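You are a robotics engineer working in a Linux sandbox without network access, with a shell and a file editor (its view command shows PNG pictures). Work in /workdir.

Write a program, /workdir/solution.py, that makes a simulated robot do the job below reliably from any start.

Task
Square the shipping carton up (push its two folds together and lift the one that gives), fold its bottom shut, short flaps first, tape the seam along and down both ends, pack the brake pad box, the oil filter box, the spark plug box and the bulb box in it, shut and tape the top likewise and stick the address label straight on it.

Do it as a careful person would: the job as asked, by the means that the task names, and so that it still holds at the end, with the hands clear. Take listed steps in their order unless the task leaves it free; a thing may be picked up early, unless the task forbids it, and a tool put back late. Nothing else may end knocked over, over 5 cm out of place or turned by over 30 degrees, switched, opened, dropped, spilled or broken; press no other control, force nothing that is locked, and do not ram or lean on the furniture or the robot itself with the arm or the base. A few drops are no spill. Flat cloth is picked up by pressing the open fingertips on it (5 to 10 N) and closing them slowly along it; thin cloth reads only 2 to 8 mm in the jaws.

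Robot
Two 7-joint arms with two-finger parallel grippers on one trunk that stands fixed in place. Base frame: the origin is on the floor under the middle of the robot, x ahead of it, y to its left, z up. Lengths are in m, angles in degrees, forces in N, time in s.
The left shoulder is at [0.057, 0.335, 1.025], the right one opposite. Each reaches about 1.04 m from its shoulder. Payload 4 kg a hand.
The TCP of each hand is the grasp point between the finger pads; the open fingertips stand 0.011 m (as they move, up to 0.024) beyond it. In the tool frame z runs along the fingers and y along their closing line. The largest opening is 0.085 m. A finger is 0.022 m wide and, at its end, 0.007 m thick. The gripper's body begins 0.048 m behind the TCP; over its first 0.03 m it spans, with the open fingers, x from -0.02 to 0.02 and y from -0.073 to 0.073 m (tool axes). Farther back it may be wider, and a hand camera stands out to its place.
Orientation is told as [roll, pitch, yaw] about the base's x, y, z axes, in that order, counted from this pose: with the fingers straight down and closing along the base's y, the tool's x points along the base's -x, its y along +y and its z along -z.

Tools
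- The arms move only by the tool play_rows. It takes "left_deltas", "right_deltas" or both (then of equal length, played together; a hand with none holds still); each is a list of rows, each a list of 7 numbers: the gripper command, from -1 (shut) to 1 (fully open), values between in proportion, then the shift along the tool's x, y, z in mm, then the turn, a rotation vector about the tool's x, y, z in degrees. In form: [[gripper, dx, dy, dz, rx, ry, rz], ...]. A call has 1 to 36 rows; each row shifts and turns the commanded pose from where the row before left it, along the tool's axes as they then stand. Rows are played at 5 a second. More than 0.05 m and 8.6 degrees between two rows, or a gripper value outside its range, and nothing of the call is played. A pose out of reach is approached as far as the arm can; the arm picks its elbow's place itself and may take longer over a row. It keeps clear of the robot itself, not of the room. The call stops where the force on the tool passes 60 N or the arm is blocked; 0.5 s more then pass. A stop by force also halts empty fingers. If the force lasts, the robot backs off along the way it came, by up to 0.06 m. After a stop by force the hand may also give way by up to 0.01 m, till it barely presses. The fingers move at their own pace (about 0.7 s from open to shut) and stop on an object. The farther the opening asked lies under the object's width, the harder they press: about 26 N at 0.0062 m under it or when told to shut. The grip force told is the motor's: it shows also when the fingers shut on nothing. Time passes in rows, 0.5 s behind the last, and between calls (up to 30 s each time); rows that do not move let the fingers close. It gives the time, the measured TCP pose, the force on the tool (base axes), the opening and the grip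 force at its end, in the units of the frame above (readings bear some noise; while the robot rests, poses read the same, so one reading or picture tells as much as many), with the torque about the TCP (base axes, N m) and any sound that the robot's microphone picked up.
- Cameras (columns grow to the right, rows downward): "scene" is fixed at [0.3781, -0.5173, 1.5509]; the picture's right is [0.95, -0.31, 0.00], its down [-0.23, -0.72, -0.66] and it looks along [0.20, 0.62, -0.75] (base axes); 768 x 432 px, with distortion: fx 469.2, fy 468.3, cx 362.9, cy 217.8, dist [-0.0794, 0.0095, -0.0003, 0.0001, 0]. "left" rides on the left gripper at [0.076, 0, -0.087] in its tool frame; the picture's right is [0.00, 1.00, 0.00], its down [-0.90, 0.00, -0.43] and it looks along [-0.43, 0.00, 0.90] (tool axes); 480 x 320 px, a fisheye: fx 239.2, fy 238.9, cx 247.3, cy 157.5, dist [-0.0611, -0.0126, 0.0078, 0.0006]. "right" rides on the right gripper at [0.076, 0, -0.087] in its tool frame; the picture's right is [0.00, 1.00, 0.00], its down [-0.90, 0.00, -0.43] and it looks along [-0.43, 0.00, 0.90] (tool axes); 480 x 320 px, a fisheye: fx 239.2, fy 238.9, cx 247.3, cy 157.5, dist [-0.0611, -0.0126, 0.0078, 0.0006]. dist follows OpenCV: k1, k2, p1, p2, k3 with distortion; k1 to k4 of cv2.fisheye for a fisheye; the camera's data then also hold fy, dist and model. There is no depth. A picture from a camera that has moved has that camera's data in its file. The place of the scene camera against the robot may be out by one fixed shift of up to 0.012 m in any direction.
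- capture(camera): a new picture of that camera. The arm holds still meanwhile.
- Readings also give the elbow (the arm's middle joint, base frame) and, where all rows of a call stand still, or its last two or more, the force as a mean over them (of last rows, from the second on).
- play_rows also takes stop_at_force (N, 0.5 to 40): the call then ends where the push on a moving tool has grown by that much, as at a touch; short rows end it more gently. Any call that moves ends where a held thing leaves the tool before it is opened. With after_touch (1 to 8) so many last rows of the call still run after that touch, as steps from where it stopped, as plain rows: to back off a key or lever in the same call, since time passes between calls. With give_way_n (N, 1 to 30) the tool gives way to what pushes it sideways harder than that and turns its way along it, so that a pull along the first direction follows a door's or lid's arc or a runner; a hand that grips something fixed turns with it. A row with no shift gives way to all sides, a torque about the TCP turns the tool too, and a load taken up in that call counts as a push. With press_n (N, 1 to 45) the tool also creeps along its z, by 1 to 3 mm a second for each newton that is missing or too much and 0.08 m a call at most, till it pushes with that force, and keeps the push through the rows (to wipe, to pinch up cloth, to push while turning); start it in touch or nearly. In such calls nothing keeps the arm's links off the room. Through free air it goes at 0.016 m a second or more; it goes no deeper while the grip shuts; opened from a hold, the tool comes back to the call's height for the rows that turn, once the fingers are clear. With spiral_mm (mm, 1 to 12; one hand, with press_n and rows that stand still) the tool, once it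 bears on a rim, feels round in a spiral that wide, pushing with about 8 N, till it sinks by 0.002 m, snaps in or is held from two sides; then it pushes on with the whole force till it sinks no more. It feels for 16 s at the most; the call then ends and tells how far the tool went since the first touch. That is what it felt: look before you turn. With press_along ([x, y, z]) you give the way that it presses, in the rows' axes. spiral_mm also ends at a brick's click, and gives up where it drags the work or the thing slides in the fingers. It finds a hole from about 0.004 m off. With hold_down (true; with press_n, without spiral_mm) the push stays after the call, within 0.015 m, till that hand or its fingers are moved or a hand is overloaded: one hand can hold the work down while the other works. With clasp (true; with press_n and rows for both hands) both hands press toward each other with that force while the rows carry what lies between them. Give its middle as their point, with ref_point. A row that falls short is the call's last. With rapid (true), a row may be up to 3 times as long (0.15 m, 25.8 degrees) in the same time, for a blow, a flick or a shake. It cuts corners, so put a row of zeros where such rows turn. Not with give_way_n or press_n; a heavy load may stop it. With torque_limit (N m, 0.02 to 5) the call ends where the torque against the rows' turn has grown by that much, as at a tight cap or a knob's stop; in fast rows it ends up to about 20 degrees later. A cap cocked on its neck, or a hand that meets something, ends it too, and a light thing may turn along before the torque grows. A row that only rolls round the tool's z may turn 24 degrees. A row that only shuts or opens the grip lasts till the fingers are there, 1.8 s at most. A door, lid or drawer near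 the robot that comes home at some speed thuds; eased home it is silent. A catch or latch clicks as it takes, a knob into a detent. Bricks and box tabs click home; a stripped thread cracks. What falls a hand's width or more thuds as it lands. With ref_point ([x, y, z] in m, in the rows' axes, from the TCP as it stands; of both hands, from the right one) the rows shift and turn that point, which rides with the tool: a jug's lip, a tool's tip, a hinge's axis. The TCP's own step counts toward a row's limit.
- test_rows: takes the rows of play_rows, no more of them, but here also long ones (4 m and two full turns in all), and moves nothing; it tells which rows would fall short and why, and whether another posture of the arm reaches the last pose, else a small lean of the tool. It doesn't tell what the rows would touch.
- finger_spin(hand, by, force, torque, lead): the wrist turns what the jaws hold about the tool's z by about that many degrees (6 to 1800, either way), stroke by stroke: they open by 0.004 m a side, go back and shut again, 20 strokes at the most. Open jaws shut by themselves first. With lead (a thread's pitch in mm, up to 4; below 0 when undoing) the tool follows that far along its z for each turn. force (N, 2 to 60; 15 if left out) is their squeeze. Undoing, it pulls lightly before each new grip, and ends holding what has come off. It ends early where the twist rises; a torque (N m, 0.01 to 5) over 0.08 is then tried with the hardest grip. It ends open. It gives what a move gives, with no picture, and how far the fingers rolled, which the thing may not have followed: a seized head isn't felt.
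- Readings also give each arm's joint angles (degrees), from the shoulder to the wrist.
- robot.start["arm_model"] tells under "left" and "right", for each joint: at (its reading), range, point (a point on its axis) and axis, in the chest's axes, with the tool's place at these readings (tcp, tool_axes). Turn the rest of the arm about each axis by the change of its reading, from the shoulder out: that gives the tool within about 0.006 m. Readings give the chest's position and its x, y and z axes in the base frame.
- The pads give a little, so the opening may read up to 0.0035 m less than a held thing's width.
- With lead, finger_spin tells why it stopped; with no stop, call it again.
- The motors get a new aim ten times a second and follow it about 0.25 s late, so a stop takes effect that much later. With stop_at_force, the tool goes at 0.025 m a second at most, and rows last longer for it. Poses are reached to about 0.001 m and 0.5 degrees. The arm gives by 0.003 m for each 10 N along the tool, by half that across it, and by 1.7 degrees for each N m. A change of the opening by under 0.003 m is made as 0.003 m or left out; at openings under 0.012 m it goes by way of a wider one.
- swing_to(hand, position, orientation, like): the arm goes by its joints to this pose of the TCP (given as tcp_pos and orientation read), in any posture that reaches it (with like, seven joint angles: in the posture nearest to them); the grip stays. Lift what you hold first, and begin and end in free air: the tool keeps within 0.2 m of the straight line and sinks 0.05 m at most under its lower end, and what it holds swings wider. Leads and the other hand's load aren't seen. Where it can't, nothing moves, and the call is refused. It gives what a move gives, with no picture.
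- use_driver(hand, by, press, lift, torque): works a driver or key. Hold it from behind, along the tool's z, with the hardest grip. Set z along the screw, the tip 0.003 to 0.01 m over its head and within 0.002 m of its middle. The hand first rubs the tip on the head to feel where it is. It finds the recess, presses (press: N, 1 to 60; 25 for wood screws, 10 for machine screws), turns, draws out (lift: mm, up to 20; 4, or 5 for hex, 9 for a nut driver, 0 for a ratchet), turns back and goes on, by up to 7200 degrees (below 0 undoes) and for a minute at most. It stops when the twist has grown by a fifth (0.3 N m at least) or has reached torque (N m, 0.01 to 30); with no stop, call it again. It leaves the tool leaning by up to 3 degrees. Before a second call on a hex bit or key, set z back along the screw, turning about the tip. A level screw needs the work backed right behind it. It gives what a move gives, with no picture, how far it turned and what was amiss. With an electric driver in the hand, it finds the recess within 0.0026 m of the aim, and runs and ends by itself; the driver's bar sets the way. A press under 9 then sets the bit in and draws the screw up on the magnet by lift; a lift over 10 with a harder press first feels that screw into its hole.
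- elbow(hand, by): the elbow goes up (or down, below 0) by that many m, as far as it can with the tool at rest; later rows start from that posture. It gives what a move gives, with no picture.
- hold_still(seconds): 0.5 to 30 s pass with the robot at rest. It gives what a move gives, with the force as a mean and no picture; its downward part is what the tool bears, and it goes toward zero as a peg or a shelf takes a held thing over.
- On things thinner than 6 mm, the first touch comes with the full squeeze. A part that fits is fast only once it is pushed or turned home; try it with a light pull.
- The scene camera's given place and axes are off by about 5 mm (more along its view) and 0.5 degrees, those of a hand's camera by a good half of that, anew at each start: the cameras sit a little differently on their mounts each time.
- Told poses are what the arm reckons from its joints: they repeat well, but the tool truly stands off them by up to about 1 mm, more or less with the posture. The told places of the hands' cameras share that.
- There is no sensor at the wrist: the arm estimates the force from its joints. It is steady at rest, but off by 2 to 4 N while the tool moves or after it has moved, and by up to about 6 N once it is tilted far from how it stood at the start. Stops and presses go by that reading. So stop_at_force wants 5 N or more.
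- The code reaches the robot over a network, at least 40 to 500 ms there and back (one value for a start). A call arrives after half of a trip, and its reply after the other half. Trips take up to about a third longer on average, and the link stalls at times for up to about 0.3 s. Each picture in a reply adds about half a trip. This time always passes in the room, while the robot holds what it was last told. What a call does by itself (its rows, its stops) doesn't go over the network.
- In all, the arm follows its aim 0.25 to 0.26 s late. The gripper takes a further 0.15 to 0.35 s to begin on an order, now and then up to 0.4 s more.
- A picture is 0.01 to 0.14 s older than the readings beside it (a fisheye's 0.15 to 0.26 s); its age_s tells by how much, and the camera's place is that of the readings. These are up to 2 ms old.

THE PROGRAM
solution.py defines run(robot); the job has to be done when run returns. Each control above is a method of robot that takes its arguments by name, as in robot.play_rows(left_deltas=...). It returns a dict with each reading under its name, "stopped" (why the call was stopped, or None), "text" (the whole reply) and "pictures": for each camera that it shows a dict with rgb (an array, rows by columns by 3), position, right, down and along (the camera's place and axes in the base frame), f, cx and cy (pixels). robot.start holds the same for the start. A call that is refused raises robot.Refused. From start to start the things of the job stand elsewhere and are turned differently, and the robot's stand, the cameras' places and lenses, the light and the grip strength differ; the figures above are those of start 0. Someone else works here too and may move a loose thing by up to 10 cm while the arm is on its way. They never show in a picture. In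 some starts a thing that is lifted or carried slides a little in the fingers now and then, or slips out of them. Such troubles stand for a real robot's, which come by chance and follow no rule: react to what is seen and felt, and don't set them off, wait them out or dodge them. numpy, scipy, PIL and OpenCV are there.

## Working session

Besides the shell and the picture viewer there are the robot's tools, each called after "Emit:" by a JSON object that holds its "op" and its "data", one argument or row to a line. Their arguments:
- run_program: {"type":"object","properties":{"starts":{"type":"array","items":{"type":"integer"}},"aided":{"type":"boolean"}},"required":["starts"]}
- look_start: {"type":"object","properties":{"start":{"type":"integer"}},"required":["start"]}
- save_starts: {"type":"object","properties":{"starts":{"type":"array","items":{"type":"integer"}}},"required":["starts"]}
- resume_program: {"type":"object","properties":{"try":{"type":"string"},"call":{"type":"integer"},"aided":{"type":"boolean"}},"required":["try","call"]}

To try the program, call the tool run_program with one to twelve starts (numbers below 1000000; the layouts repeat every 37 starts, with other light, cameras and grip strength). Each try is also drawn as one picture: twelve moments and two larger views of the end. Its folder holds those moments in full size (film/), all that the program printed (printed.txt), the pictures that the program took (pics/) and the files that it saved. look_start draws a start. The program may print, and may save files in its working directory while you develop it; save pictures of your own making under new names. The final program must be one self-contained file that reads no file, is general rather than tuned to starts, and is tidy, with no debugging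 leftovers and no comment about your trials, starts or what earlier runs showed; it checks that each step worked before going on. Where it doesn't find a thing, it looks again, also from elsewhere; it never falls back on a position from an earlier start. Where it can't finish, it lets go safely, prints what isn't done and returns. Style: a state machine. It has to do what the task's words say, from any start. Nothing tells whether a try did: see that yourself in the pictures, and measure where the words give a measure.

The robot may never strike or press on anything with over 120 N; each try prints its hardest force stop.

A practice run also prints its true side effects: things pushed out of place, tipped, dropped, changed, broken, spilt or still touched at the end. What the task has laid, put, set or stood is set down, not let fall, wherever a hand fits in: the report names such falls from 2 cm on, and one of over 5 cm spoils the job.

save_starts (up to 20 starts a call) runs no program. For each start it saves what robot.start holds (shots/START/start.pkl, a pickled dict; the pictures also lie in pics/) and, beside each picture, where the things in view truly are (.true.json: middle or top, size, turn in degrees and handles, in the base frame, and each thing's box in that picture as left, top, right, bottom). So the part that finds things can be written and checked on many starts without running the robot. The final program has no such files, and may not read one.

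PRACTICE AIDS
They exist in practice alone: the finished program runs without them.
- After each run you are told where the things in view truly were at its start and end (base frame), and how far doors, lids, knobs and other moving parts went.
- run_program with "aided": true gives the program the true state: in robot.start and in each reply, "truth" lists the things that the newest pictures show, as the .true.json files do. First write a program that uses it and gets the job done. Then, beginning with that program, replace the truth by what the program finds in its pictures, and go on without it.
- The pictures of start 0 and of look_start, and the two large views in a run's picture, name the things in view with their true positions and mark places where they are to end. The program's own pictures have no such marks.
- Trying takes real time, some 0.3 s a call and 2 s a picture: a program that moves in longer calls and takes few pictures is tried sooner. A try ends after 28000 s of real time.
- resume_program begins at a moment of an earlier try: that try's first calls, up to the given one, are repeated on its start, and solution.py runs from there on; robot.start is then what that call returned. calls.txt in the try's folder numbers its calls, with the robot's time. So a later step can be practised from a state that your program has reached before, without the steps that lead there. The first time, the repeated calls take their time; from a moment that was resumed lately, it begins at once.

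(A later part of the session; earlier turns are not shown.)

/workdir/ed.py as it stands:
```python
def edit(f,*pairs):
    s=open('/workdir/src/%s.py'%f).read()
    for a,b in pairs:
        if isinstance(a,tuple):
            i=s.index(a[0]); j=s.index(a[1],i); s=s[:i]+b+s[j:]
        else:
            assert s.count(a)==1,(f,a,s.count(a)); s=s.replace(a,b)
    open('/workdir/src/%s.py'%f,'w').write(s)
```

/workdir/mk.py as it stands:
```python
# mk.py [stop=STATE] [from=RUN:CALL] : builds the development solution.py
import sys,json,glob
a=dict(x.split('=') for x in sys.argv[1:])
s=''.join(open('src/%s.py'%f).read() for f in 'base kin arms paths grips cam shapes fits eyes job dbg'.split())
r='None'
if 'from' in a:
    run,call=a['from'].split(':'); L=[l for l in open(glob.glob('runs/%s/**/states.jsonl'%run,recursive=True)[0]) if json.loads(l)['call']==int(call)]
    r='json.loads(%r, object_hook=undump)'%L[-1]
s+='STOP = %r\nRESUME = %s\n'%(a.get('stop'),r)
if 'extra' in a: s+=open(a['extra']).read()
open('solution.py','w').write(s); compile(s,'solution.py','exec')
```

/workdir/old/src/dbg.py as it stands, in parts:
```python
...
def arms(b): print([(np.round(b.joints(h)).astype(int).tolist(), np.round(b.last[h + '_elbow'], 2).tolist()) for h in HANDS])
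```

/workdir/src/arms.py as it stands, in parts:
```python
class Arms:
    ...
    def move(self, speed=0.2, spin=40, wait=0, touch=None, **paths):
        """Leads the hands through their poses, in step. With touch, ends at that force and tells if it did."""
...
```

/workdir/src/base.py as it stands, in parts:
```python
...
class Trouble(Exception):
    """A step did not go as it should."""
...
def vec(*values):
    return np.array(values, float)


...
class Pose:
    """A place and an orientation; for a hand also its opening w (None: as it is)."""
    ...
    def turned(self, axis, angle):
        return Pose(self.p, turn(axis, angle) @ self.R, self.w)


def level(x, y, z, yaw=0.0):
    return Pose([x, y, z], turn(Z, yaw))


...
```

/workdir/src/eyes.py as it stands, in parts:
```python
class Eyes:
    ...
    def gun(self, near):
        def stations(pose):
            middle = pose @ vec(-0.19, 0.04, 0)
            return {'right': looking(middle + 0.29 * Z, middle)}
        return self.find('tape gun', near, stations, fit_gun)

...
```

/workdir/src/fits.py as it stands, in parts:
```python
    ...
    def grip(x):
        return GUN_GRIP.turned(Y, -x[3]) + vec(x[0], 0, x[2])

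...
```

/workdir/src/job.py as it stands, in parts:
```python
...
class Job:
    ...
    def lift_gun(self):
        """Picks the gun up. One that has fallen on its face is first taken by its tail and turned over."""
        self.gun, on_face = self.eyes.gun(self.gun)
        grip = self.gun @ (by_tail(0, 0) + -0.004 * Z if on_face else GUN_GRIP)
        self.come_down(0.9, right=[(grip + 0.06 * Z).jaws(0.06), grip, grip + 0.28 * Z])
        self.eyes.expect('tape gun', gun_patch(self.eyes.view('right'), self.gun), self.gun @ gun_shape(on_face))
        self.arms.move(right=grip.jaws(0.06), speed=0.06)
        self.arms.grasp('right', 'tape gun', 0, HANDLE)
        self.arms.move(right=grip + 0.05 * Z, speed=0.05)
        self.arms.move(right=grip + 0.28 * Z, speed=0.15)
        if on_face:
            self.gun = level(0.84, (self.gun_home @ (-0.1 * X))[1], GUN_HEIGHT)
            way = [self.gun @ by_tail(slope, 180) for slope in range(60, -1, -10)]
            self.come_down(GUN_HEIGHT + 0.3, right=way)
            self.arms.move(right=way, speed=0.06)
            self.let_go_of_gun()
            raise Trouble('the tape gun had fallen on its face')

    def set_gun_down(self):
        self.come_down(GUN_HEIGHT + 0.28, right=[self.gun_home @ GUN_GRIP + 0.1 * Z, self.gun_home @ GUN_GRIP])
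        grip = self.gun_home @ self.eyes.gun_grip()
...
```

```bash
cd /workdir && cat > e1.py <<'E'
from ed import *
edit('job',(("        self.arms.move(right=grip + 0.05 * Z, speed=0.05)\n","            self.gun = level(0.84"),'''        if on_face:
            self.arms.move(right=grip + 0.28 * Z, speed=0.08)
'''),
("""            raise Trouble('the tape gun had fallen on its face')
""","""            raise Trouble('the tape gun had fallen on its face')
        hanging = grip.turned(self.gun.R[:, 1], 40)  # held level, it would droop in a weak grip
        self.arms.move(right=[hanging + vec(-0.06, 0, 0.17), Pose([0.52, grip.p[1], 1.17], hanging.R)], speed=0.15)
"""))
E
python3 e1.py; python3 mk.py; (timeout 570 python3 dry.py 27 33 0 30 12 9 16 29 26 7 32 4 1 2 3 5 6 8 10 > d1.txt 2>&1 & timeout 570 python3 dry.py 11 13 14 15 17 18 19 20 21 22 23 24 25 28 31 34 35 36 > d2.txt 2>&1; wait); cat d1.txt d2.txt | grep -v -E "Bstand|put_gun_back" | cut -c1-200 | awk '/^==/{h=$0; if(/FAIL/)print; next}{if(h)print h; h=""; print}'; grep -c == d1.txt d2.txt
```

```text
== 27 t=718  swings 13
   Btake_gun:252/lift_gun:136   str 0.2 18.8 aa 0.465 hh 354 wall 0.114 sw 9.000
   Btape:258/hold_gun_ready:95  str 0.2 18.8 aa 0.425 hh 267 wall 0.114 sw 0.055
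   Ttake_box:336                str 3.2 0.2 aa 0.501 hh 999 wall -0.004 sw 0.074
   Ttake_gun:252/lift_gun:136   str 0.2 17.3 aa 0.480 hh 349 wall 0.114 sw 9.000
   Ttape:258/hold_gun_ready:95  str 0.2 17.3 aa 0.426 hh 272 wall 0.114 sw 0.100
== 33 t=728  swings 18
   Btake_gun:252/lift_gun:136   str 2.0 12.1 aa 0.490 hh 337 wall 0.177 sw 9.000
   Btape:258/hold_gun_ready:95  str 2.0 12.1 aa 0.419 hh 256 wall 0.177 sw 0.055
   Btape:275/lead_gun:98        str 1.4 1.0 aa 0.113 hh  23 wall 0.176 sw 9.000
   Bleave_seam:289              str 7.7 1.2 aa 0.156 hh  47 wall 0.065 sw 9.000
   Bleave_seam:291/lead_gun:98  str 7.7 4.2 aa 0.166 hh  43 wall 0.065 sw 9.000
   Bleave_seam:293              str 7.7 3.0 aa 0.494 hh 356 wall 0.065 sw 9.000
   Ttake_gun:252/lift_gun:136   str 1.3 12.1 aa 0.494 hh 337 wall 0.175 sw 9.000
   Ttape:258/hold_gun_ready:95  str 1.3 12.1 aa 0.421 hh 266 wall 0.175 sw 0.104
== 0 t=726  swings 17
   Btake_gun:252/lift_gun:136   str 0.3 17.2 aa 0.477 hh 358 wall 0.105 sw 9.000
   Btape:258/hold_gun_ready:95  str 0.3 17.2 aa 0.425 hh 274 wall 0.105 sw 0.055
   Ttake_gun:252/lift_gun:136   str 0.0 15.2 aa 0.502 hh 354 wall 0.103 sw 9.000
   Ttape:258/hold_gun_ready:95  str 0.0 15.2 aa 0.427 hh 272 wall 0.103 sw 0.104
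== 30 t=707  swings 9
   Btake_gun:252/lift_gun:136   str 0.3 16.2 aa 0.461 hh 336 wall 0.118 sw 9.000
   Btape:258/hold_gun_ready:95  str 0.3 16.2 aa 0.422 hh 259 wall 0.118 sw 0.055
   Ttake_gun:252/lift_gun:136   str 0.2 14.9 aa 0.481 hh 333 wall 0.118 sw 9.000
   Ttape:258/hold_gun_ready:95  str 0.2 14.9 aa 0.421 hh 265 wall 0.118 sw 0.099
== 12 t=735  swings 18
   Btake_gun:252/lift_gun:136   str 0.4 12.7 aa 0.451 hh 316 wall 0.098 sw 9.000
   Btape:258/hold_gun_ready:95  str 0.4 12.7 aa 0.419 hh 251 wall 0.098 sw 0.055
   Ttake_gun:252/lift_gun:136   str 0.0 12.3 aa 0.452 hh 312 wall 0.097 sw 9.000
   Ttape:258/hold_gun_ready:95  str 0.0 12.3 aa 0.414 hh 255 wall 0.097 sw 0.096
== 9 t=719  swings 17
   Btake_gun:252/lift_gun:136   str 0.4 11.2 aa 0.395 hh 343 wall 0.111 sw 9.000
   Btape:258/hold_gun_ready:95  str 0.4 11.2 aa 0.419 hh 256 wall 0.111 sw 0.055
   Ttake_gun:252/lift_gun:136   str 0.0 10.1 aa 0.404 hh 340 wall 0.109 sw 9.000
   Ttape:258/hold_gun_ready:95  str 0.0 10.1 aa 0.415 hh 262 wall 0.109 sw 0.097
== 16 t=710  swings 11
   Btake_gun:252/lift_gun:136   str 0.3 15.8 aa 0.452 hh 355 wall 0.111 sw 9.000
   Btape:258/hold_gun_ready:95  str 0.3 15.8 aa 0.423 hh 265 wall 0.111 sw 0.055
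   Ttake_gun:252/lift_gun:136   str 0.2 15.0 aa 0.452 hh 351 wall 0.110 sw 9.000
   Ttape:258/hold_gun_ready:95  str 0.2 15.0 aa 0.424 hh 272 wall 0.110 sw 0.099
== 29 t=720  swings 11
   Btake_gun:252/lift_gun:136   str 0.6 8.1 aa 0.464 hh 318 wall 0.111 sw 9.000
   Btape:258/hold_gun_ready:95  str 0.6 8.1 aa 0.421 hh 256 wall 0.111 sw 0.055
   Ttake_gun:252/lift_gun:136   str 0.0 8.9 aa 0.484 hh 316 wall 0.109 sw 9.000
   Ttape:258/hold_gun_ready:95  str 0.0 8.9 aa 0.418 hh 260 wall 0.109 sw 0.105
== 26 t=714  swings 14
   Btake_gun:252/lift_gun:136   str 0.3 15.4 aa 0.464 hh 337 wall 0.117 sw 9.000
   Btape:258/hold_gun_ready:95  str 0.3 15.4 aa 0.423 hh 262 wall 0.117 sw 0.055
   Ttake_gun:252/lift_gun:136   str 0.3 14.2 aa 0.486 hh 334 wall 0.116 sw 9.000
   Ttape:258/hold_gun_ready:95  str 0.3 14.2 aa 0.421 hh 265 wall 0.116 sw 0.102
== 7 t=724  swings 14
   Btake_gun:252/lift_gun:136   str 0.2 7.9 aa 0.465 hh 323 wall 0.118 sw 9.000
   Btape:258/hold_gun_ready:95  str 0.2 7.9 aa 0.421 hh 256 wall 0.118 sw 0.055
   Ttake_gun:252/lift_gun:136   str 0.2 7.9 aa 0.489 hh 322 wall 0.118 sw 9.000
   Ttape:258/hold_gun_ready:95  str 0.2 7.9 aa 0.424 hh 266 wall 0.118 sw 0.102
== 32 t=723  swings 10
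   Btake_gun:252/lift_gun:136   str 0.1 13.2 aa 0.458 hh 331 wall 0.114 sw 9.000
   Btape:258/hold_gun_ready:95  str 0.1 13.2 aa 0.406 hh 235 wall 0.114 sw 0.055
   Ttake_gun:252/lift_gun:136   str 0.2 12.8 aa 0.488 hh 328 wall 0.114 sw 9.000
   Ttape:258/hold_gun_ready:95  str 0.2 12.8 aa 0.410 hh 250 wall 0.114 sw 0.099
== 4 t=715  swings 11
   Btake_gun:252/lift_gun:136   str 0.4 9.1 aa 0.453 hh 314 wall 0.120 sw 9.000
   Btape:258/hold_gun_ready:95  str 0.4 9.1 aa 0.419 hh 252 wall 0.120 sw 0.055
   Ttake_gun:252/lift_gun:136   str 0.3 9.1 aa 0.475 hh 315 wall 0.120 sw 9.000
   Ttape:258/hold_gun_ready:95  str 0.3 9.1 aa 0.420 hh 260 wall 0.120 sw 0.100
== 1 t=691  swings 11
   Btake_gun:252/lift_gun:136   str 0.3 18.3 aa 0.443 hh 366 wall 0.112 sw 9.000
   Btape:258/hold_gun_ready:95  str 0.3 18.3 aa 0.425 hh 272 wall 0.112 sw 0.055
   Ttake_gun:252/lift_gun:136   str 0.1 16.9 aa 0.457 hh 362 wall 0.112 sw 9.000
   Ttape:258/hold_gun_ready:95  str 0.1 16.9 aa 0.429 hh 272 wall 0.112 sw 0.100
== 2 t=730  swings 13
   Btake_gun:252/lift_gun:136   str 0.3 8.9 aa 0.478 hh 343 wall 0.100 sw 9.000
   Btape:258/hold_gun_ready:95  str 0.3 8.9 aa 0.425 hh 266 wall 0.100 sw 0.055
   Ttake_gun:252/lift_gun:136   str 0.0 10.3 aa 0.509 hh 341 wall 0.099 sw 9.000
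   Ttape:258/hold_gun_ready:95  str 0.0 10.3 aa 0.428 hh 272 wall 0.099 sw 0.105
== 3 t=707  swings 13
   Btake_gun:252/lift_gun:136   str 0.3 13.8 aa 0.433 hh 355 wall 0.103 sw 9.000
   Btape:258/hold_gun_ready:95  str 0.3 13.8 aa 0.423 hh 265 wall 0.103 sw 0.055
   Ttake_gun:252/lift_gun:136   str 0.1 13.1 aa 0.436 hh 351 wall 0.102 sw 9.000
   Ttape:258/hold_gun_ready:95  str 0.1 13.1 aa 0.425 hh 272 wall 0.102 sw 0.097
== 5 t=714  swings 15
   Btake_gun:252/lift_gun:136   str 0.6 14.6 aa 0.477 hh 348 wall 0.113 sw 9.000
   Btape:258/hold_gun_ready:95  str 0.6 14.6 aa 0.424 hh 270 wall 0.113 sw 0.055
   Ttake_gun:252/lift_gun:136   str 0.0 13.6 aa 0.497 hh 346 wall 0.111 sw 9.000
   Ttape:258/hold_gun_ready:95  str 0.0 13.6 aa 0.428 hh 272 wall 0.111 sw 0.100
== 6 t=724  swings 13
   Btake_gun:252/lift_gun:136   str 0.4 15.1 aa 0.495 hh 370 wall 0.148 sw 9.000
   Btape:258/hold_gun_ready:95  str 0.4 15.1 aa 0.426 hh 283 wall 0.148 sw 0.054
   Ttake_gun:252/lift_gun:136   str 0.0 13.5 aa 0.518 hh 367 wall 0.147 sw 9.000
   Ttape:258/hold_gun_ready:95  str 0.0 13.5 aa 0.431 hh 272 wall 0.147 sw 0.105
== 8 t=706  swings 7
   Btake_gun:252/lift_gun:136   str 0.3 13.1 aa 0.456 hh 323 wall 0.150 sw 9.000
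   Btape:258/hold_gun_ready:95  str 0.3 13.1 aa 0.417 hh 249 wall 0.150 sw 0.055
   Ttake_gun:252/lift_gun:136   str 0.1 11.6 aa 0.458 hh 319 wall 0.149 sw 9.000
   Ttape:258/hold_gun_ready:95  str 0.1 11.6 aa 0.408 hh 251 wall 0.149 sw 0.098
== 10 t=730  swings 16
   Btake_gun:252/lift_gun:136   str 0.6 15.7 aa 0.478 hh 353 wall 0.123 sw 9.000
   Btape:258/hold_gun_ready:95  str 0.6 15.7 aa 0.424 hh 271 wall 0.123 sw 0.055
   Ttake_gun:252/lift_gun:136   str 0.0 14.4 aa 0.496 hh 349 wall 0.121 sw 9.000
   Ttape:258/hold_gun_ready:95  str 0.0 14.4 aa 0.425 hh 272 wall 0.121 sw 0.103
== 11 t=707  swings 7
   Btake_gun:252/lift_gun:136   str 0.4 12.1 aa 0.485 hh 353 wall 0.115 sw 9.000
   Btape:258/hold_gun_ready:95  str 0.4 12.1 aa 0.425 hh 270 wall 0.115 sw 0.055
   Ttake_gun:252/lift_gun:136   str 0.7 14.4 aa 0.514 hh 352 wall 0.115 sw 9.000
   Ttape:258/hold_gun_ready:95  str 0.7 14.4 aa 0.424 hh 271 wall 0.115 sw 0.106
== 13 t=714  swings 9
   Btake_gun:252/lift_gun:136   str 0.2 16.4 aa 0.479 hh 380 wall 0.110 sw 9.000
   Btape:258/hold_gun_ready:95  str 0.2 16.4 aa 0.426 hh 284 wall 0.110 sw 0.055
   Ttake_gun:252/lift_gun:136   str 0.2 16.3 aa 0.506 hh 380 wall 0.110 sw 9.000
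   Ttape:258/hold_gun_ready:95  str 0.2 16.3 aa 0.435 hh 272 wall 0.110 sw 0.098
== 14 t=708  swings 13
   Btake_gun:252/lift_gun:136   str 0.3 17.4 aa 0.468 hh 366 wall 0.114 sw 9.000
   Btape:258/hold_gun_ready:95  str 0.3 17.4 aa 0.426 hh 277 wall 0.114 sw 0.055
   Ttake_gun:252/lift_gun:136   str 0.0 15.2 aa 0.473 hh 362 wall 0.113 sw 9.000
   Ttape:258/hold_gun_ready:95  str 0.0 15.2 aa 0.427 hh 272 wall 0.113 sw 0.104
== 15 t=693  swings 6
   Btake_gun:252/lift_gun:136   str 0.4 12.4 aa 0.461 hh 319 wall 0.108 sw 9.000
   Btape:258/hold_gun_ready:95  str 0.4 12.4 aa 0.418 hh 250 wall 0.108 sw 0.055
   Ttake_gun:252/lift_gun:136   str 0.4 13.7 aa 0.471 hh 317 wall 0.108 sw 9.000
   Ttape:258/hold_gun_ready:95  str 0.4 13.7 aa 0.409 hh 252 wall 0.108 sw 0.100
== 17 t=716  swings 15
   Btake_gun:252/lift_gun:136   str 0.7 13.4 aa 0.474 hh 320 wall 0.220 sw 9.000
   Btape:258/hold_gun_ready:95  str 0.7 13.4 aa 0.420 hh 255 wall 0.220 sw 0.055
   Ttake_gun:252/lift_gun:136   str 1.3 12.3 aa 0.484 hh 322 wall 0.219 sw 9.000
   Ttape:258/hold_gun_ready:95  str 1.3 12.3 aa 0.419 hh 262 wall 0.219 sw 0.102
== 18 t=714  swings 17
   Btake_gun:252/lift_gun:136   str 0.3 18.0 aa 0.468 hh 360 wall 0.120 sw 9.000
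   Btape:258/hold_gun_ready:95  str 0.3 18.0 aa 0.425 hh 271 wall 0.120 sw 0.055
   Ttake_gun:252/lift_gun:136   str 0.0 16.8 aa 0.485 hh 356 wall 0.119 sw 9.000
   Ttape:258/hold_gun_ready:95  str 0.0 16.8 aa 0.428 hh 272 wall 0.119 sw 0.101
== 19 t=722  swings 11
   Btake_gun:252/lift_gun:136   str 0.7 11.9 aa 0.449 hh 307 wall 0.105 sw 9.000
   Btape:258/hold_gun_ready:95  str 0.7 11.9 aa 0.418 hh 248 wall 0.105 sw 0.055
   Ttake_gun:252/lift_gun:136   str 0.0 11.6 aa 0.465 hh 307 wall 0.103 sw 9.000
   Ttape:258/hold_gun_ready:95  str 0.0 11.6 aa 0.414 hh 254 wall 0.103 sw 0.097
== 20 t=722  swings 14
   Btake_gun:252/lift_gun:136   str 0.3 12.1 aa 0.449 hh 314 wall 0.100 sw 9.000
   Btape:258/hold_gun_ready:95  str 0.3 12.1 aa 0.419 hh 252 wall 0.100 sw 0.055
   Ttake_gun:252/lift_gun:136   str 0.0 12.6 aa 0.475 hh 316 wall 0.099 sw 9.000
   Ttape:258/hold_gun_ready:95  str 0.0 12.6 aa 0.414 hh 255 wall 0.099 sw 0.102
   Tstick_label:400             str 8.7 0.2 aa 0.241 hh 999 wall 0.073 sw 9.000
   Tstick_label:401             str 8.7 0.2 aa 0.190 hh  20 wall 0.073 sw 9.000
   Tstick_label:403             str 8.7 0.3 aa 0.304 hh 999 wall 0.073 sw 9.000
   Tcheck_label:407/right_hand_aside:42 str 8.7 0.3 aa 0.322 hh 999 wall 0.073 sw 0.148
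   Tcheck_label:409/look        str 8.7 0.1 aa 0.289 hh 999 wall 0.073 sw 0.095
== 21 t=718  swings 12
   Btake_gun:252/lift_gun:136   str 0.4 11.6 aa 0.431 hh 336 wall 0.166 sw 9.000
   Btape:258/hold_gun_ready:95  str 0.4 11.6 aa 0.421 hh 258 wall 0.166 sw 0.055
   Ttake_gun:252/lift_gun:136   str 0.0 11.2 aa 0.432 hh 333 wall 0.165 sw 9.000
   Ttape:258/hold_gun_ready:95  str 0.0 11.2 aa 0.415 hh 261 wall 0.165 sw 0.098
== 22 t=715  swings 17
   Btake_gun:252/lift_gun:136   str 0.8 11.4 aa 0.468 hh 326 wall 0.107 sw 9.000
   Btape:258/hold_gun_ready:95  str 0.8 11.4 aa 0.423 hh 262 wall 0.107 sw 0.055
   Ttake_gun:252/lift_gun:136   str 0.0 10.9 aa 0.486 hh 325 wall 0.105 sw 9.000
   Ttape:258/hold_gun_ready:95  str 0.0 10.9 aa 0.424 hh 267 wall 0.105 sw 0.099
== 23 t=728  swings 16
   Btake_gun:252/lift_gun:136   str 0.4 8.1 aa 0.481 hh 338 wall 0.116 sw 9.000
   Btape:258/hold_gun_ready:95  str 0.4 8.1 aa 0.424 hh 266 wall 0.116 sw 0.055
   Ttake_gun:252/lift_gun:136   str 0.0 8.0 aa 0.506 hh 336 wall 0.115 sw 9.000
   Ttape:258/hold_gun_ready:95  str 0.0 8.0 aa 0.428 hh 272 wall 0.115 sw 0.104
== 24 t=727  swings 18
   Btake_gun:252/lift_gun:136   str 0.3 13.7 aa 0.433 hh 341 wall 0.112 sw 9.000
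   Btape:258/hold_gun_ready:95  str 0.3 13.7 aa 0.421 hh 257 wall 0.112 sw 0.055
   Ttake_gun:252/lift_gun:136   str 0.0 13.0 aa 0.436 hh 337 wall 0.111 sw 9.000
   Ttape:258/hold_gun_ready:95  str 0.0 13.0 aa 0.417 hh 263 wall 0.111 sw 0.099
   Ttake_label:373              str 6.9 0.5 aa 0.497 hh 999 wall 0.111 sw 0.026
   Tstick_label:387             str 7.6 0.5 aa 0.266 hh 999 wall 0.058 sw 9.000
   Tstick_label:400             str 6.5 0.4 aa 0.241 hh 999 wall 0.064 sw 9.000
   Tstick_label:401             str 6.4 0.4 aa 0.190 hh  19 wall 0.064 sw 9.000
   Tstick_label:403             str 6.4 0.5 aa 0.304 hh 999 wall 0.064 sw 9.000
   Tcheck_label:407/right_hand_aside:42 str 6.4 0.5 aa 0.322 hh 999 wall 0.064 sw 0.148
   Tcheck_label:409/look        str 6.4 0.4 aa 0.289 hh 999 wall 0.064 sw 0.102
== 25 t=724  swings 15
   Btake_gun:252/lift_gun:136   str 0.3 18.8 aa 0.470 hh 363 wall 0.118 sw 9.000
   Btape:258/hold_gun_ready:95  str 0.3 18.8 aa 0.426 hh 276 wall 0.118 sw 0.055
   Ttake_gun:252/lift_gun:136   str 0.0 17.0 aa 0.512 hh 361 wall 0.117 sw 9.000
   Ttape:258/hold_gun_ready:95  str 0.0 17.0 aa 0.430 hh 272 wall 0.117 sw 0.103
== 28 t=715  swings 14
   Btake_gun:252/lift_gun:136   str 0.4 12.0 aa 0.419 hh 319 wall 0.100 sw 9.000
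   Btape:258/hold_gun_ready:95  str 0.4 12.0 aa 0.418 hh 249 wall 0.100 sw 0.055
   Ttake_gun:252/lift_gun:136   str 0.0 11.6 aa 0.421 hh 315 wall 0.099 sw 9.000
   Ttape:258/hold_gun_ready:95  str 0.0 11.6 aa 0.413 hh 254 wall 0.099 sw 0.094
== 31 t=727  swings 18
   Btake_gun:252/lift_gun:136   str 0.7 15.5 aa 0.483 hh 362 wall 0.107 sw 9.000
   Btape:258/hold_gun_ready:95  str 0.7 15.5 aa 0.426 hh 278 wall 0.107 sw 0.055
   Ttake_gun:252/lift_gun:136   str 0.0 14.3 aa 0.511 hh 360 wall 0.105 sw 9.000
   Ttape:258/hold_gun_ready:95  str 0.0 14.3 aa 0.431 hh 272 wall 0.105 sw 0.099
== 34 t=715  swings 16
   Btake_gun:252/lift_gun:136   str 0.5 12.3 aa 0.473 hh 326 wall 0.115 sw 9.000
   Btape:258/hold_gun_ready:95  str 0.5 12.3 aa 0.423 hh 262 wall 0.115 sw 0.055
   Ttake_gun:252/lift_gun:136   str 0.0 11.9 aa 0.480 hh 325 wall 0.113 sw 9.000
   Ttape:258/hold_gun_ready:95  str 0.0 11.9 aa 0.422 hh 265 wall 0.113 sw 0.099
== 35 t=713  swings 14
   Btake_gun:252/lift_gun:136   str 0.3 19.2 aa 0.458 hh 357 wall 0.111 sw 9.000
   Btape:258/hold_gun_ready:95  str 0.3 19.2 aa 0.424 hh 268 wall 0.111 sw 0.055
   Ttake_gun:252/lift_gun:136   str 0.2 18.4 aa 0.463 hh 353 wall 0.110 sw 9.000
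   Ttape:258/hold_gun_ready:95  str 0.2 18.4 aa 0.427 hh 272 wall 0.110 sw 0.083
== 36 t=713  swings 15
   Btake_gun:252/lift_gun:136   str 0.8 7.6 aa 0.462 hh 310 wall 0.101 sw 9.000
   Btape:258/hold_gun_ready:95  str 0.8 7.6 aa 0.420 hh 253 wall 0.101 sw 0.055
   Ttake_gun:252/lift_gun:136   str 0.0 7.6 aa 0.480 hh 308 wall 0.099 sw 9.000
   Ttape:258/hold_gun_ready:95  str 0.0 7.6 aa 0.418 hh 258 wall 0.099 sw 0.102
d1.txt:19
d2.txt:18
```

```bash
cd /workdir && ls && wc -l src/*.py && cat src/job.py
```

```text
crop.py
d1.txt
d2.txt
dev.py
dry.py
dryeyes.py
e1.py
ed.py
ends.py
exp
fin.py
geo.py
gl.py
gunlog.py
last.sh
layouts.json
lg.py
mk.py
mk.sh
mont.py
old
pics
rep.py
runs
shots
solution.py
src
start0
t.py
t1.py
t2.py
t3.py
t4.py
t5.py
t6.py
tbox.py
things.py
tl.py
v
x.py
  125 src/arms.py
  170 src/base.py
  212 src/cam.py
   87 src/dbg.py
  106 src/eyes.py
  127 src/fits.py
   53 src/grips.py
  464 src/job.py
  103 src/kin.py
    1 src/model.py
  172 src/paths.py
   56 src/shapes.py
 1676 total
# ---------------------------------------------------------------- the job

class Job:
    """The states of the job. Each returns the next state, or raises Trouble and is then begun anew."""

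    def __init__(self, robot):
        self.arms = Arms(robot)
        self.eyes = Eyes(robot, self.arms)
        self.edge = self.wall = self.lane = self.berth = None
        self.carton = self.gun = self.gun_home = self.grip = self.label = self.way = None
        self.boxes, self.shear, self.skewed, self.upright = {}, 0, 0, False

    # ------------------------------------------------------------ helpers

    @staticmethod
    def paths(frame, pose, values):
        """Both hands' paths through pose(side, value), given in the frame."""
        return {hand: [frame @ pose(side, value) for value in values] for hand, side in SIDE.items()}

    def come_down(self, height, **paths):
        """Brings the hands to the start of their paths from a safe height."""
        self.arms.reach(**{hand: [path[0].at_height(max(height, path[0].p[2])), *path] for hand, path in paths.items()})
        self.arms.move(speed=0.12, wait=0.2, **{hand: path[0] for hand, path in paths.items()})

    def go_up(self, height, *hands):
        self.arms.move(**{hand: self.arms.aim[hand].at_height(max(height, self.arms.aim[hand].p[2]))
                          for hand in hands or SIDE})

    def blocks(self, but=None):
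        """The things on the left of the table, as (pose, size)."""
        return [(self.label + -0.003 * Z, (*LABEL, 0.01)), (self.label.at_height(TABLE + FEEDER[2] / 2), FEEDER),
                (Pose([0, self.wall + 0.5, 0]), (4, 1, 4)), *(box for name, box in self.boxes.items() if name != but)]

    def find_boxes(self):
        self.boxes = {name: self.eyes.box(name, pose) for name, (pose, _) in self.boxes.items()}

    def choose_lane(self):
        """The carton is worked on midway between the tape gun and the things on the left."""
        self.lane = (rightmost(self.blocks()) + (self.gun @ gun_shape())[..., 1].max() + 0.017) / 2

    def right_hand_aside(self):
        self.arms.reach(right=viewing(-1, self.carton.at_height(0.79).p) + -0.12 * Y)

    def look(self):
        """Finds the standing carton; returns the angles of its upper flaps."""
        self.carton, flaps = self.eyes.carton(self.carton, fit_standing)
        return flaps

    def roll(self, start, end, camera, tilts, lift):
        """Clasps the end walls and rolls the carton about its length."""
        begin = self.carton.at_height(0)
        goal = level(self.edge + 0.11, self.lane, 0)

        def pose(side, share, gap, rise):
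            roll, (x, y, _) = start + share * (end - start), begin.p + share * (goal.p - begin.p)
            hand = clasping(side, roll + camera, np.interp(share, [0, 1], tilts), gap) + turn(Y, roll) @ (0.008 * Z)
            return level(x, y, middle_height(roll) + rise, (1 - share) * begin.yaw) @ hand

        def paths(*stations):
            return {hand: [pose(side, *station) for station in stations] for hand, side in SIDE.items()}

        carried = [(share, -0.006, lift) for share in np.linspace(0, 1, abs(end - start) // 6)]
        self.come_down(1.04, **paths((0, 0.02, 0), *carried))
        self.arms.move(**paths((0, -0.006, 0)), speed=0.03)
        self.arms.move(**paths(*carried), speed=0.1)
        self.arms.move(**paths((1, -0.006, 0), (1, 0.02, 0)), speed=0.04)
        self.carton = goal.at_height(middle_height(end))
        self.go_up(1.04)

    def place(self, depth, y, yaw):
        """Sees to it that the carton stands so far from the table's edge, lifting it by its end walls."""
        def paths(*stations):
            return {hand: [steering(carton, side, gap) for carton, gap in stations] for hand, side in SIDE.items()}

        for _ in range(4):
            flaps = self.look()
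            start, goal = self.carton, level(self.edge + depth, y, self.carton.p[2], yaw)
            if steps(start, goal, 0.012, 3) == 1:
                return flaps
            carried = [(carton + 0.006 * Z, -0.007) for carton in [start, *between(start, goal, 8)]]
            self.come_down(1.02, **paths((start, 0.022), *carried))
            self.arms.move(**paths((start, -0.007)), speed=0.03)
            self.arms.move(**paths(*carried, (goal, -0.007)), speed=0.07)
            self.arms.move(**paths((goal, 0.022)), speed=0.04)
            self.carton = goal
            self.go_up(1.04)
        raise Trouble('the carton does not go where it is put')

    def hold_lid(self, pose):
        self.arms.move(speed=0.07, left=[self.arms.aim['left'] + 0.036 * Z,
                                         *(self.carton @ pose(z) for z in (0.022, -0.014))])

    def hold_gun_ready(self, grip):
        way = [self.carton @ gun_at(*station) @ grip for station in TAPE_WAY]
        self.arms.reach(right=[way[0].at_height(1.17), *way])

    def lead_gun(self, stations, speed):
        self.arms.move(right=[self.carton @ gun_at(*station) @ self.grip for station in stations], speed=speed)

    def roller(self):
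        """Where the held gun's roller is, in the carton's frame."""
        return (self.carton.inv() @ self.arms.pose('right') @ self.grip.inv()).p

    def lay_tape(self, stations, normal):
        """Runs the roller over one face. At each station it makes up for how the gun has moved in the fingers."""
        def hand(station, deeper):
            return self.carton @ (gun_on(*station, normal) + -deeper * normal) @ self.grip

        self.arms.move(right=hand(stations[0], 0), speed=0.035)
        for here, there in zip(stations, stations[1:]):
            seen, lifted = by_roller(self.eyes.gun_grip()), []
            if np.linalg.norm(seen.p - self.grip.p) > 0.009:
                lifted.append(hand(here, -0.012))
                self.grip = seen
                lifted.append(hand(here, -0.012))
            play = np.clip(ROLLER - normal @ (self.roller() - gun_at(*here).p), -0.003, 0.016)
            self.arms.move(right=[*lifted, hand(here, play), hand(there, play)], speed=0.04)

    def lift_gun(self):
        """Picks the gun up. One that has fallen on its face is first taken by its tail and turned over."""
        self.gun, on_face = self.eyes.gun(self.gun)
        grip = self.gun @ (by_tail(0, 0) + -0.004 * Z if on_face else GUN_GRIP)
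        self.come_down(0.9, right=[(grip + 0.06 * Z).jaws(0.06), grip, grip + 0.28 * Z])
        self.eyes.expect('tape gun', gun_patch(self.eyes.view('right'), self.gun), self.gun @ gun_shape(on_face))
        self.arms.move(right=grip.jaws(0.06), speed=0.06)
        self.arms.grasp('right', 'tape gun', 0, HANDLE)
        if on_face:
            self.arms.move(right=grip + 0.28 * Z, speed=0.08)
            self.gun = level(0.84, (self.gun_home @ (-0.1 * X))[1], GUN_HEIGHT)
            way = [self.gun @ by_tail(slope, 180) for slope in range(60, -1, -10)]
            self.come_down(GUN_HEIGHT + 0.3, right=way)
            self.arms.move(right=way, speed=0.06)
            self.let_go_of_gun()
            raise Trouble('the tape gun had fallen on its face')
        hanging = grip.turned(self.gun.R[:, 1], 40)  # held level, it would droop in a weak grip
        self.arms.move(right=[hanging + vec(-0.06, 0, 0.17), Pose([0.52, grip.p[1], 1.17], hanging.R)], speed=0.15)

    def set_gun_down(self):
        self.come_down(GUN_HEIGHT + 0.28, right=[self.gun_home @ GUN_GRIP + 0.1 * Z, self.gun_home @ GUN_GRIP])
        grip = self.gun_home @ self.eyes.gun_grip()
        self.arms.move(right=grip + 0.03 * Z, speed=0.08)
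        self.arms.move(right=grip, touch=15)
        self.gun = self.gun_home
        self.let_go_of_gun()

    def let_go_of_gun(self):
        self.arms.release('right', 0.06)
        self.go_up(1.0, 'right')

    # ------------------------------------------------------------ states

    def survey(self):
        self.edge, self.carton, self.gun, self.label, self.boxes = self.eyes.survey()
        self.gun_home = self.gun
        self.wall = max(pose.p[1] for pose, _ in self.boxes.values()) + 0.115
        self.arms.kin['left'].elbow_room = max(0.33, self.wall - 0.135)
        self.choose_lane()
        return self.lay_out

    def check_boxes(self):
        """Looks whether a box has been moved into the way."""
        self.right_hand_aside()
        self.find_boxes()
        self.choose_lane()
        return self.lay_out

    def lay_out(self):
        """Slides the flat carton to where both folds have room for a hand."""
        flat, (self.shear,) = self.eyes.carton(self.carton, fit_lying)
        self.carton = flat
        if self.shear > 83:
            self.carton = flat.at_height(middle_height(90))
            return self.stand
        if self.shear > 15:
            return self.square
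        blocks = self.blocks() + [(self.gun @ part, size) for part, size in GUN_PARTS]
        hands = [on_fold(side, 2, 0.02) for side in SIDE.values()]
        points = np.concatenate([borders(flat_shape()).reshape(-1, 3), *(hand @ hand_points(hand.w) for hand in hands)])
        ideal = vec(self.edge + 0.125, self.lane + 0.015, TABLE)

        def merit(place):
            room = min(clearance(place @ points, blocks), 0.015)
            return room + 3 * min(room - 0.004, 0) - np.linalg.norm(place.p - ideal) / 12 - abs(place.yaw) / 2000

        goal = max((level(*ideal + vec(x, y, 0), yaw) for x in (-0.04, -0.02, 0, 0.02)
                    for y in np.linspace(-0.04, 0.04, 17) for yaw in (-10, 0, 10)), key=merit)
        if merit(flat) > merit(goal) - 0.005 or steps(flat, goal, 0.004, 2) == 1:
            return self.square
        self.come_down(0.9, **self.paths(flat, on_flat, [0.04]))
        self.eyes.expect('carton', self.eyes.view('left').patch('brown', flat.p, 0.2), flat @ flat_shape())
        self.arms.move(**self.paths(flat, on_flat, [0]), speed=0.05)
        self.arms.move(speed=0.06, spin=15, **{hand: [place @ on_flat(side, 0) for place in between(flat, goal, 3)]
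                                               for hand, side in SIDE.items()})
        self.carton = goal
        self.go_up(0.85)
        return self.lay_out

    def square(self):
        """Pushes the folds together, lifts the right one and breaks the creases, so that the carton stays square."""
        arms, start = self.arms, self.shear if self.shear > 15 else 2
        flat = self.carton @ Pose(-np.mean(fold_places(start), 0) * Y)
        self.come_down(0.9, **{hand: [flat @ on_fold(side, start, 0.02) + 0.055 * Z, flat @ on_fold(side, 94)]
                               for hand, side in SIDE.items()})
        self.eyes.expect('carton', self.eyes.view('left').patch('brown', flat.p, 0.2), self.carton @ lying_shape(start))
        if arms.move(**self.paths(flat, lambda side, gap: on_fold(side, start, gap) + 0.004 * Z, [0.02]), touch=15):
            raise Trouble('something lies beside the folds')
        arms.move(**self.paths(flat, lambda side, gap: on_fold(side, start, gap), [0.02, 0]), speed=0.06)
        arms.move(**self.paths(flat, on_fold, np.linspace(start + 3, 94, 29)))
        arms.move(right=[flat @ on_roof(96, 0.011, w) for w in np.linspace(0.03, 0.06, 7)], speed=0.04)
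        arms.move(left=[arms.aim['left'] + vec(0, 0.02, 0.02), arms.aim['left'] + vec(0, 0.10, 0.24)])
        arms.move(right=[flat @ on_roof(shear, np.interp(shear, [100, 130], [0.011, 0.004]))
                         for shear in np.linspace(96, 131, 12)])
        arms.pause(10)
        arms.move(right=[flat @ on_roof(shear, 0.004) for shear in np.linspace(131, 90, 12)])
        arms.move(right=[flat @ on_roof(85, -0.008), flat @ on_roof(80, -0.05)], speed=0.04)
        self.carton = flat @ Pose(-0.015 * Y)
        return self.check_boxes

    def stand(self):
        """Stands the carton bottom up."""
        self.carton, roll = self.eyes.carton(self.carton, partial(fit_rolled, False))
        if roll == 180:
            return self.fold
        self.roll(90, 180, -70, (22, 3), 0.008)
        return self.stand

    def fold(self):
        """Folds the short flaps in, keeps them down with one hand and folds the long flaps over them."""
        near, _, far, _ = self.look()
        if min(near, far) > 35:
            return self.take_gun
        arms, carton = self.arms, self.carton
        above = carton.p[2] + OPEN_END + 0.05
        if max(near, far) < 25:
            self.come_down(above, **{hand: [carton @ on_short_flap(side, 0, -0.025), carton @ on_short_flap(side, 100)]
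                                     for hand, side in SIDE.items()})
            arms.move(**self.paths(carton, on_short_flap, np.linspace(0, 100, 13)))
            arms.move(left=[carton @ on_both_short_flaps(w) for w in np.linspace(0.002, OPEN, 14)])
        for hand, dip in (('right', 0.017), ('left', 0.011)):
            self.go_up(above, hand)
            path = [carton @ on_long_flap(SIDE[hand], angle) for angle in np.linspace(0, 90, 12)]
            self.come_down(above, **{hand: [carton @ on_long_flap(SIDE[hand], 0, -0.02), *path]})
            arms.move(**{hand: [*path, carton @ on_long_flap(SIDE[hand], 90, dip)]})
        arms.pause(6)
        arms.move(**self.paths(carton, on_long_flap, np.linspace(80, 30, 6)))
        self.go_up(above)
        return self.fold

    def take_gun(self):
        """Turns the carton so that the right arm can follow its seam, and picks up the tape gun."""
        self.place(max(0.145, 0.6 - self.lane / 4 - self.edge), self.lane, 45)
        self.lift_gun()
        return self.tape

    def tape(self):
        """Holds the long flaps shut and runs the gun up one end, along the seam and down the other end."""
        arms, carton = self.arms, self.carton
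        self.hold_gun_ready(GUN_GRIP)
        grip = self.eyes.gun_grip()
        if steps(grip, GUN_GRIP, 0.012, 20) > 1:
            return self.put_gun_back
        self.hold_gun_ready(by_roller(grip))
        self.grip = by_roller(grip)
        press = [carton @ astride_seam(z, w) for z, w in
                 ((0.09, OPEN), (0.014, OPEN), (0.008, 0.065), (0.002, 0.045), (-0.014, 0.045))]
        arms.reach(left=[*press, carton @ beside_seam(0), carton @ behind_gun(0)])
        arms.move(left=press, speed=0.05)
        self.lead_gun(TAPE_APPROACH, 0.12)
        self.lay_tape(FIRST_END, -Y)
        self.lead_gun(FIRST_CORNER, 0.035)
        self.lay_tape(SEAM_START, Z)
        self.hold_lid(beside_seam)
        self.lay_tape(SEAM_REST, Z)
        self.hold_lid(behind_gun)
        self.lead_gun(LAST_CORNER, 0.035)
        self.lay_tape(LAST_END, Y)
        return self.leave_seam

    def leave_seam(self):
        """Takes both hands off the carton, from wherever the gun has got to. Pulling it away cuts the tape."""
        arms, carton, (_, y, z) = self.arms, self.carton, self.roller()
        if y > 0.09 and z < LID - 0.02:
            self.lead_gun(TAPE_CUT[:1], 0.06)
            way_back = TAPE_CUT + TAPE_RETURN
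        else:
            arms.move(right=arms.aim['right'] + carton.R @ vec(0, np.sign(y) * 0.02, max(0, LID + 0.068 - z)), speed=0.06)
            way_back = [station for station in TAPE_RETURN if station[0] < y] + TAPE_RETURN[-1:]
        if arms.aim['left'].p[2] < carton.p[2] + LID + 0.1:
            arms.move(left=[arms.aim['left'] + 0.036 * Z, carton @ beside_seam(0.06),
                            carton @ beside_seam(0.15) + 0.2 * Y])
        self.lead_gun(way_back, 0.12)
        self.grip = None
        self.go_up(1.17, 'right')
        return self.put_gun_back

    def put_gun_back(self):
        if 'right' in self.arms.holding:
            self.set_gun_down()
        return self.check_tape

    def check_tape(self):
        if min(self.look()) < 70:
            return self.fold
        self.place(0.12, self.lane, 0)
        taped = self.eyes.taped(self.carton)
        self.go_up(self.carton.p[2] + 0.22)
        if not taped:
            return self.take_gun
        return self.take_label if self.upright else self.turn_over

    def turn_over(self):
        """Rolls the carton onto its taped bottom."""
        self.carton, roll = self.eyes.carton(self.carton, partial(fit_rolled, True))
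        if roll == 0:
            self.upright = True
            return self.take_box
        self.roll(roll, 0, 15, (np.interp(roll, [0, 180], [24, -25]), 24), 0.025)
        return self.turn_over

    def take_box(self):
        """Picks up the box that is easiest to take, with the carton well within the left arm's reach."""
        arms = self.arms
        self.look()
        if self.berth is None or self.carton.p[0] > max(0.6, self.edge + 0.092):
            self.berth = self.berth or rightmost(self.boxes.values()) - HALF_LENGTH - 0.055
            self.place(0.08, self.berth, 0)
        self.right_hand_aside()
        self.find_boxes()
        walls = self.carton, 2 * vec(HALF_WIDTH, HALF_LENGTH, OPEN_END)
        grips = {name: box_grips(name, *box, [walls, *self.blocks(but=name)])[0] for name, box in self.boxes.items()}
        name = max(grips, key=lambda name: grips[name][0])
        (pose, size), (_, grip, held) = self.boxes[name], grips[name]
        over, place = (self.carton @ hand for hand in packing(name, size[1], held))
        aloft = Pose([min(grip.p[0], over.p[0] + 0.04), grip.back(0.08).p[1], over.p[2]], grip.R, grip.w)
        self.way = [*between(aloft.jaws(None), over, 2), place]
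        arms.reach(left=[aloft, grip.back(0.08), grip, aloft, *self.way])
        arms.move(left=[grip.back(0.08), grip.back(0.05)], speed=0.12, wait=0.2)
        self.eyes.expect(name, box_patch(self.eyes.view('left'), name, pose), pose @ cuboid(size), 0.003)
        if arms.move(left=grip, touch=10):
            raise Trouble(f'something is in the way of the {name}')
        arms.grasp('left', name, held.w, size[1])
        arms.move(left=[arms.aim['left'].back(0.08), aloft.jaws(None)], speed=0.12)
        return self.pack_box

    def pack_box(self):
        """Sets the box down in the carton."""
        arms, name = self.arms, self.arms.holding.get('left')
        if not name:
            return self.check_packed
        halfway, over, place = self.way
        arms.move(left=[halfway, over], speed=0.15)
        arms.move(left=[place + 0.055 * Z, place], touch=8)
        if arms.aim['left'].p[2] > place.p[2] + 0.045:
            raise Trouble(f'the {name} does not go in')
        arms.release('left', place.w + 0.011)
        arms.move(left=arms.aim['left'] + 0.055 * Z, speed=0.05)
        arms.move(left=over, speed=0.15)
        return self.check_packed

    def check_packed(self):
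        for name in self.eyes.contents(self.carton):
            self.boxes.pop(name, None)
        return self.take_box if self.boxes else self.fold

    def take_label(self):
        """Pinches the end that stands out from the feeder and peels the label off."""
        arms = self.arms
        self.look()
        self.label = self.eyes.label(self.label)
        end = self.label @ Pose([-LABEL[0] / 2, 0, 0.005])
        self.skewed = np.clip(self.label.yaw, -8, 15) - self.label.yaw  # keeps the wrist off wall and carton
        grip, lifted = end @ pinching(20, self.skewed, 0.03), end @ pinching(12, self.skewed, 0) + 0.17 * Z
        self.come_down(0.95, left=[end @ pinching(20, self.skewed, 0.03, -0.02), grip, lifted,
                                   *(self.carton @ laying_label(angle, self.skewed) for angle in (70, 4))])
        arms.move(left=grip, speed=0.05)
        arms.grasp('left', 'label', 0, 0)
        arms.move(left=lifted, speed=0.08)
        return self.stick_label

    def stick_label(self):
        """Lays the label along the far half of the lid, free end first, and dabs it down."""
        arms, carton, skewed = self.arms, self.carton, self.skewed
        if 'left' not in arms.holding:
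            return self.take_label
        arms.reach(right=[carton @ dabbing(-0.15, 0.12), carton @ dabbing(0.07, 0)])
        for _ in range(3):
            arms.move(left=carton @ laying_label(45, skewed) + 0.06 * Z, speed=0.15, wait=1)
            x = free_end(self.eyes.view('right'), carton)
            if x is None:
                arms.release('left', 0.012)
                raise Trouble('the label is not in the fingers')
            if abs(x - HALF_WIDTH / 2) < 0.003:
                break
            skewed -= np.degrees((x - HALF_WIDTH / 2) / 0.145)
        arms.move(left=[carton @ laying_label(angle, skewed) for angle in (45, 35, 25, 15, 4)], speed=0.05)
        arms.move(right=[carton @ dabbing(-0.03, 0.02), carton @ dabbing(-0.03, -0.01)], speed=0.1)
        arms.move(left=carton @ laying_label(6, skewed))
        arms.release('left', 0.012)
        arms.move(left=arms.aim['left'] + 0.05 * Y, speed=0.03)
        arms.move(left=arms.aim['left'] + vec(0, 0.03, 0.15))
        arms.move(right=[carton @ dabbing(y, z) for y in (-0.03, 0, 0.03, 0.05, 0.072, -0.05, -0.072)
                         for z in (0.02, -0.008, -0.008, 0.02)], speed=0.08)
        self.go_up(1.0)
        return self.check_label

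    def check_label(self):
        self.right_hand_aside()
        place = self.carton @ level(HALF_WIDTH / 2, 0, LID, 90)
        if abs(wrap(self.eyes.label(place).yaw - place.yaw, 180)) > 5:
            print('Not done: the label sticks askew.')
        return self.tidy_up

    def tidy_up(self):
        """Sees to it that the tape gun lies as it was found, and leaves both hands high over the table."""
        self.arms.reach(left=viewing(1, self.carton.p))
        if 'right' not in self.arms.holding:
            self.gun, on_face = self.eyes.gun(self.gun)
            if not on_face and steps(self.gun, self.gun_home, 0.03, 10) == 1:
                return None
            self.lift_gun()
        self.set_gun_down()
        return self.tidy_up

    # ------------------------------------------------------------ when something went wrong

    def recover(self, state):
        """Takes the hands out of the work and names the state to begin again with."""
        if state == self.tape and self.grip:
            return self.leave_seam
        for hand in SIDE:
            with suppress(Trouble):
                away = self.arms.aim[hand].back(0 if hand in self.arms.holding else 0.03)
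                height = 1.17 if self.arms.holding.get(hand) == 'tape gun' else 1.05
                self.arms.move(speed=0.1, **{hand: [away, away.at_height(max(height, away.p[2]))]})
        return {self.square: self.check_boxes, self.tape: self.put_gun_back}.get(state, state)

    def give_up(self, state):
        """Puts down what the hands hold, where they took it."""
        for hand in list(self.arms.holding):
            with suppress(Trouble):
                source = self.arms.taken_at[hand]
                self.come_down(1.05, **{hand: [source + 0.05 * Z, source]})
                self.arms.move(touch=10, **{hand: source})
                self.arms.release(hand, min(OPEN, self.arms.pose(hand).w + 0.015))
                self.go_up(1.05, hand)
        print(f'Not done: the job from the step "{state.__name__.replace("_", " ")}" on.')

    def work(self, state):
        visits = Counter()
        while state:
            step = state.__name__, self.upright, len(self.boxes)
            visits[step] += 1
            if visits[step] > MAX_VISITS:
                return self.give_up(state)
            try:
                state = state()
            except Trouble as trouble:
                print(f'{state.__name__}: {trouble}')
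                state = self.recover(state)


def run(robot):
    job = Job(robot)
    job.work(job.survey)
```

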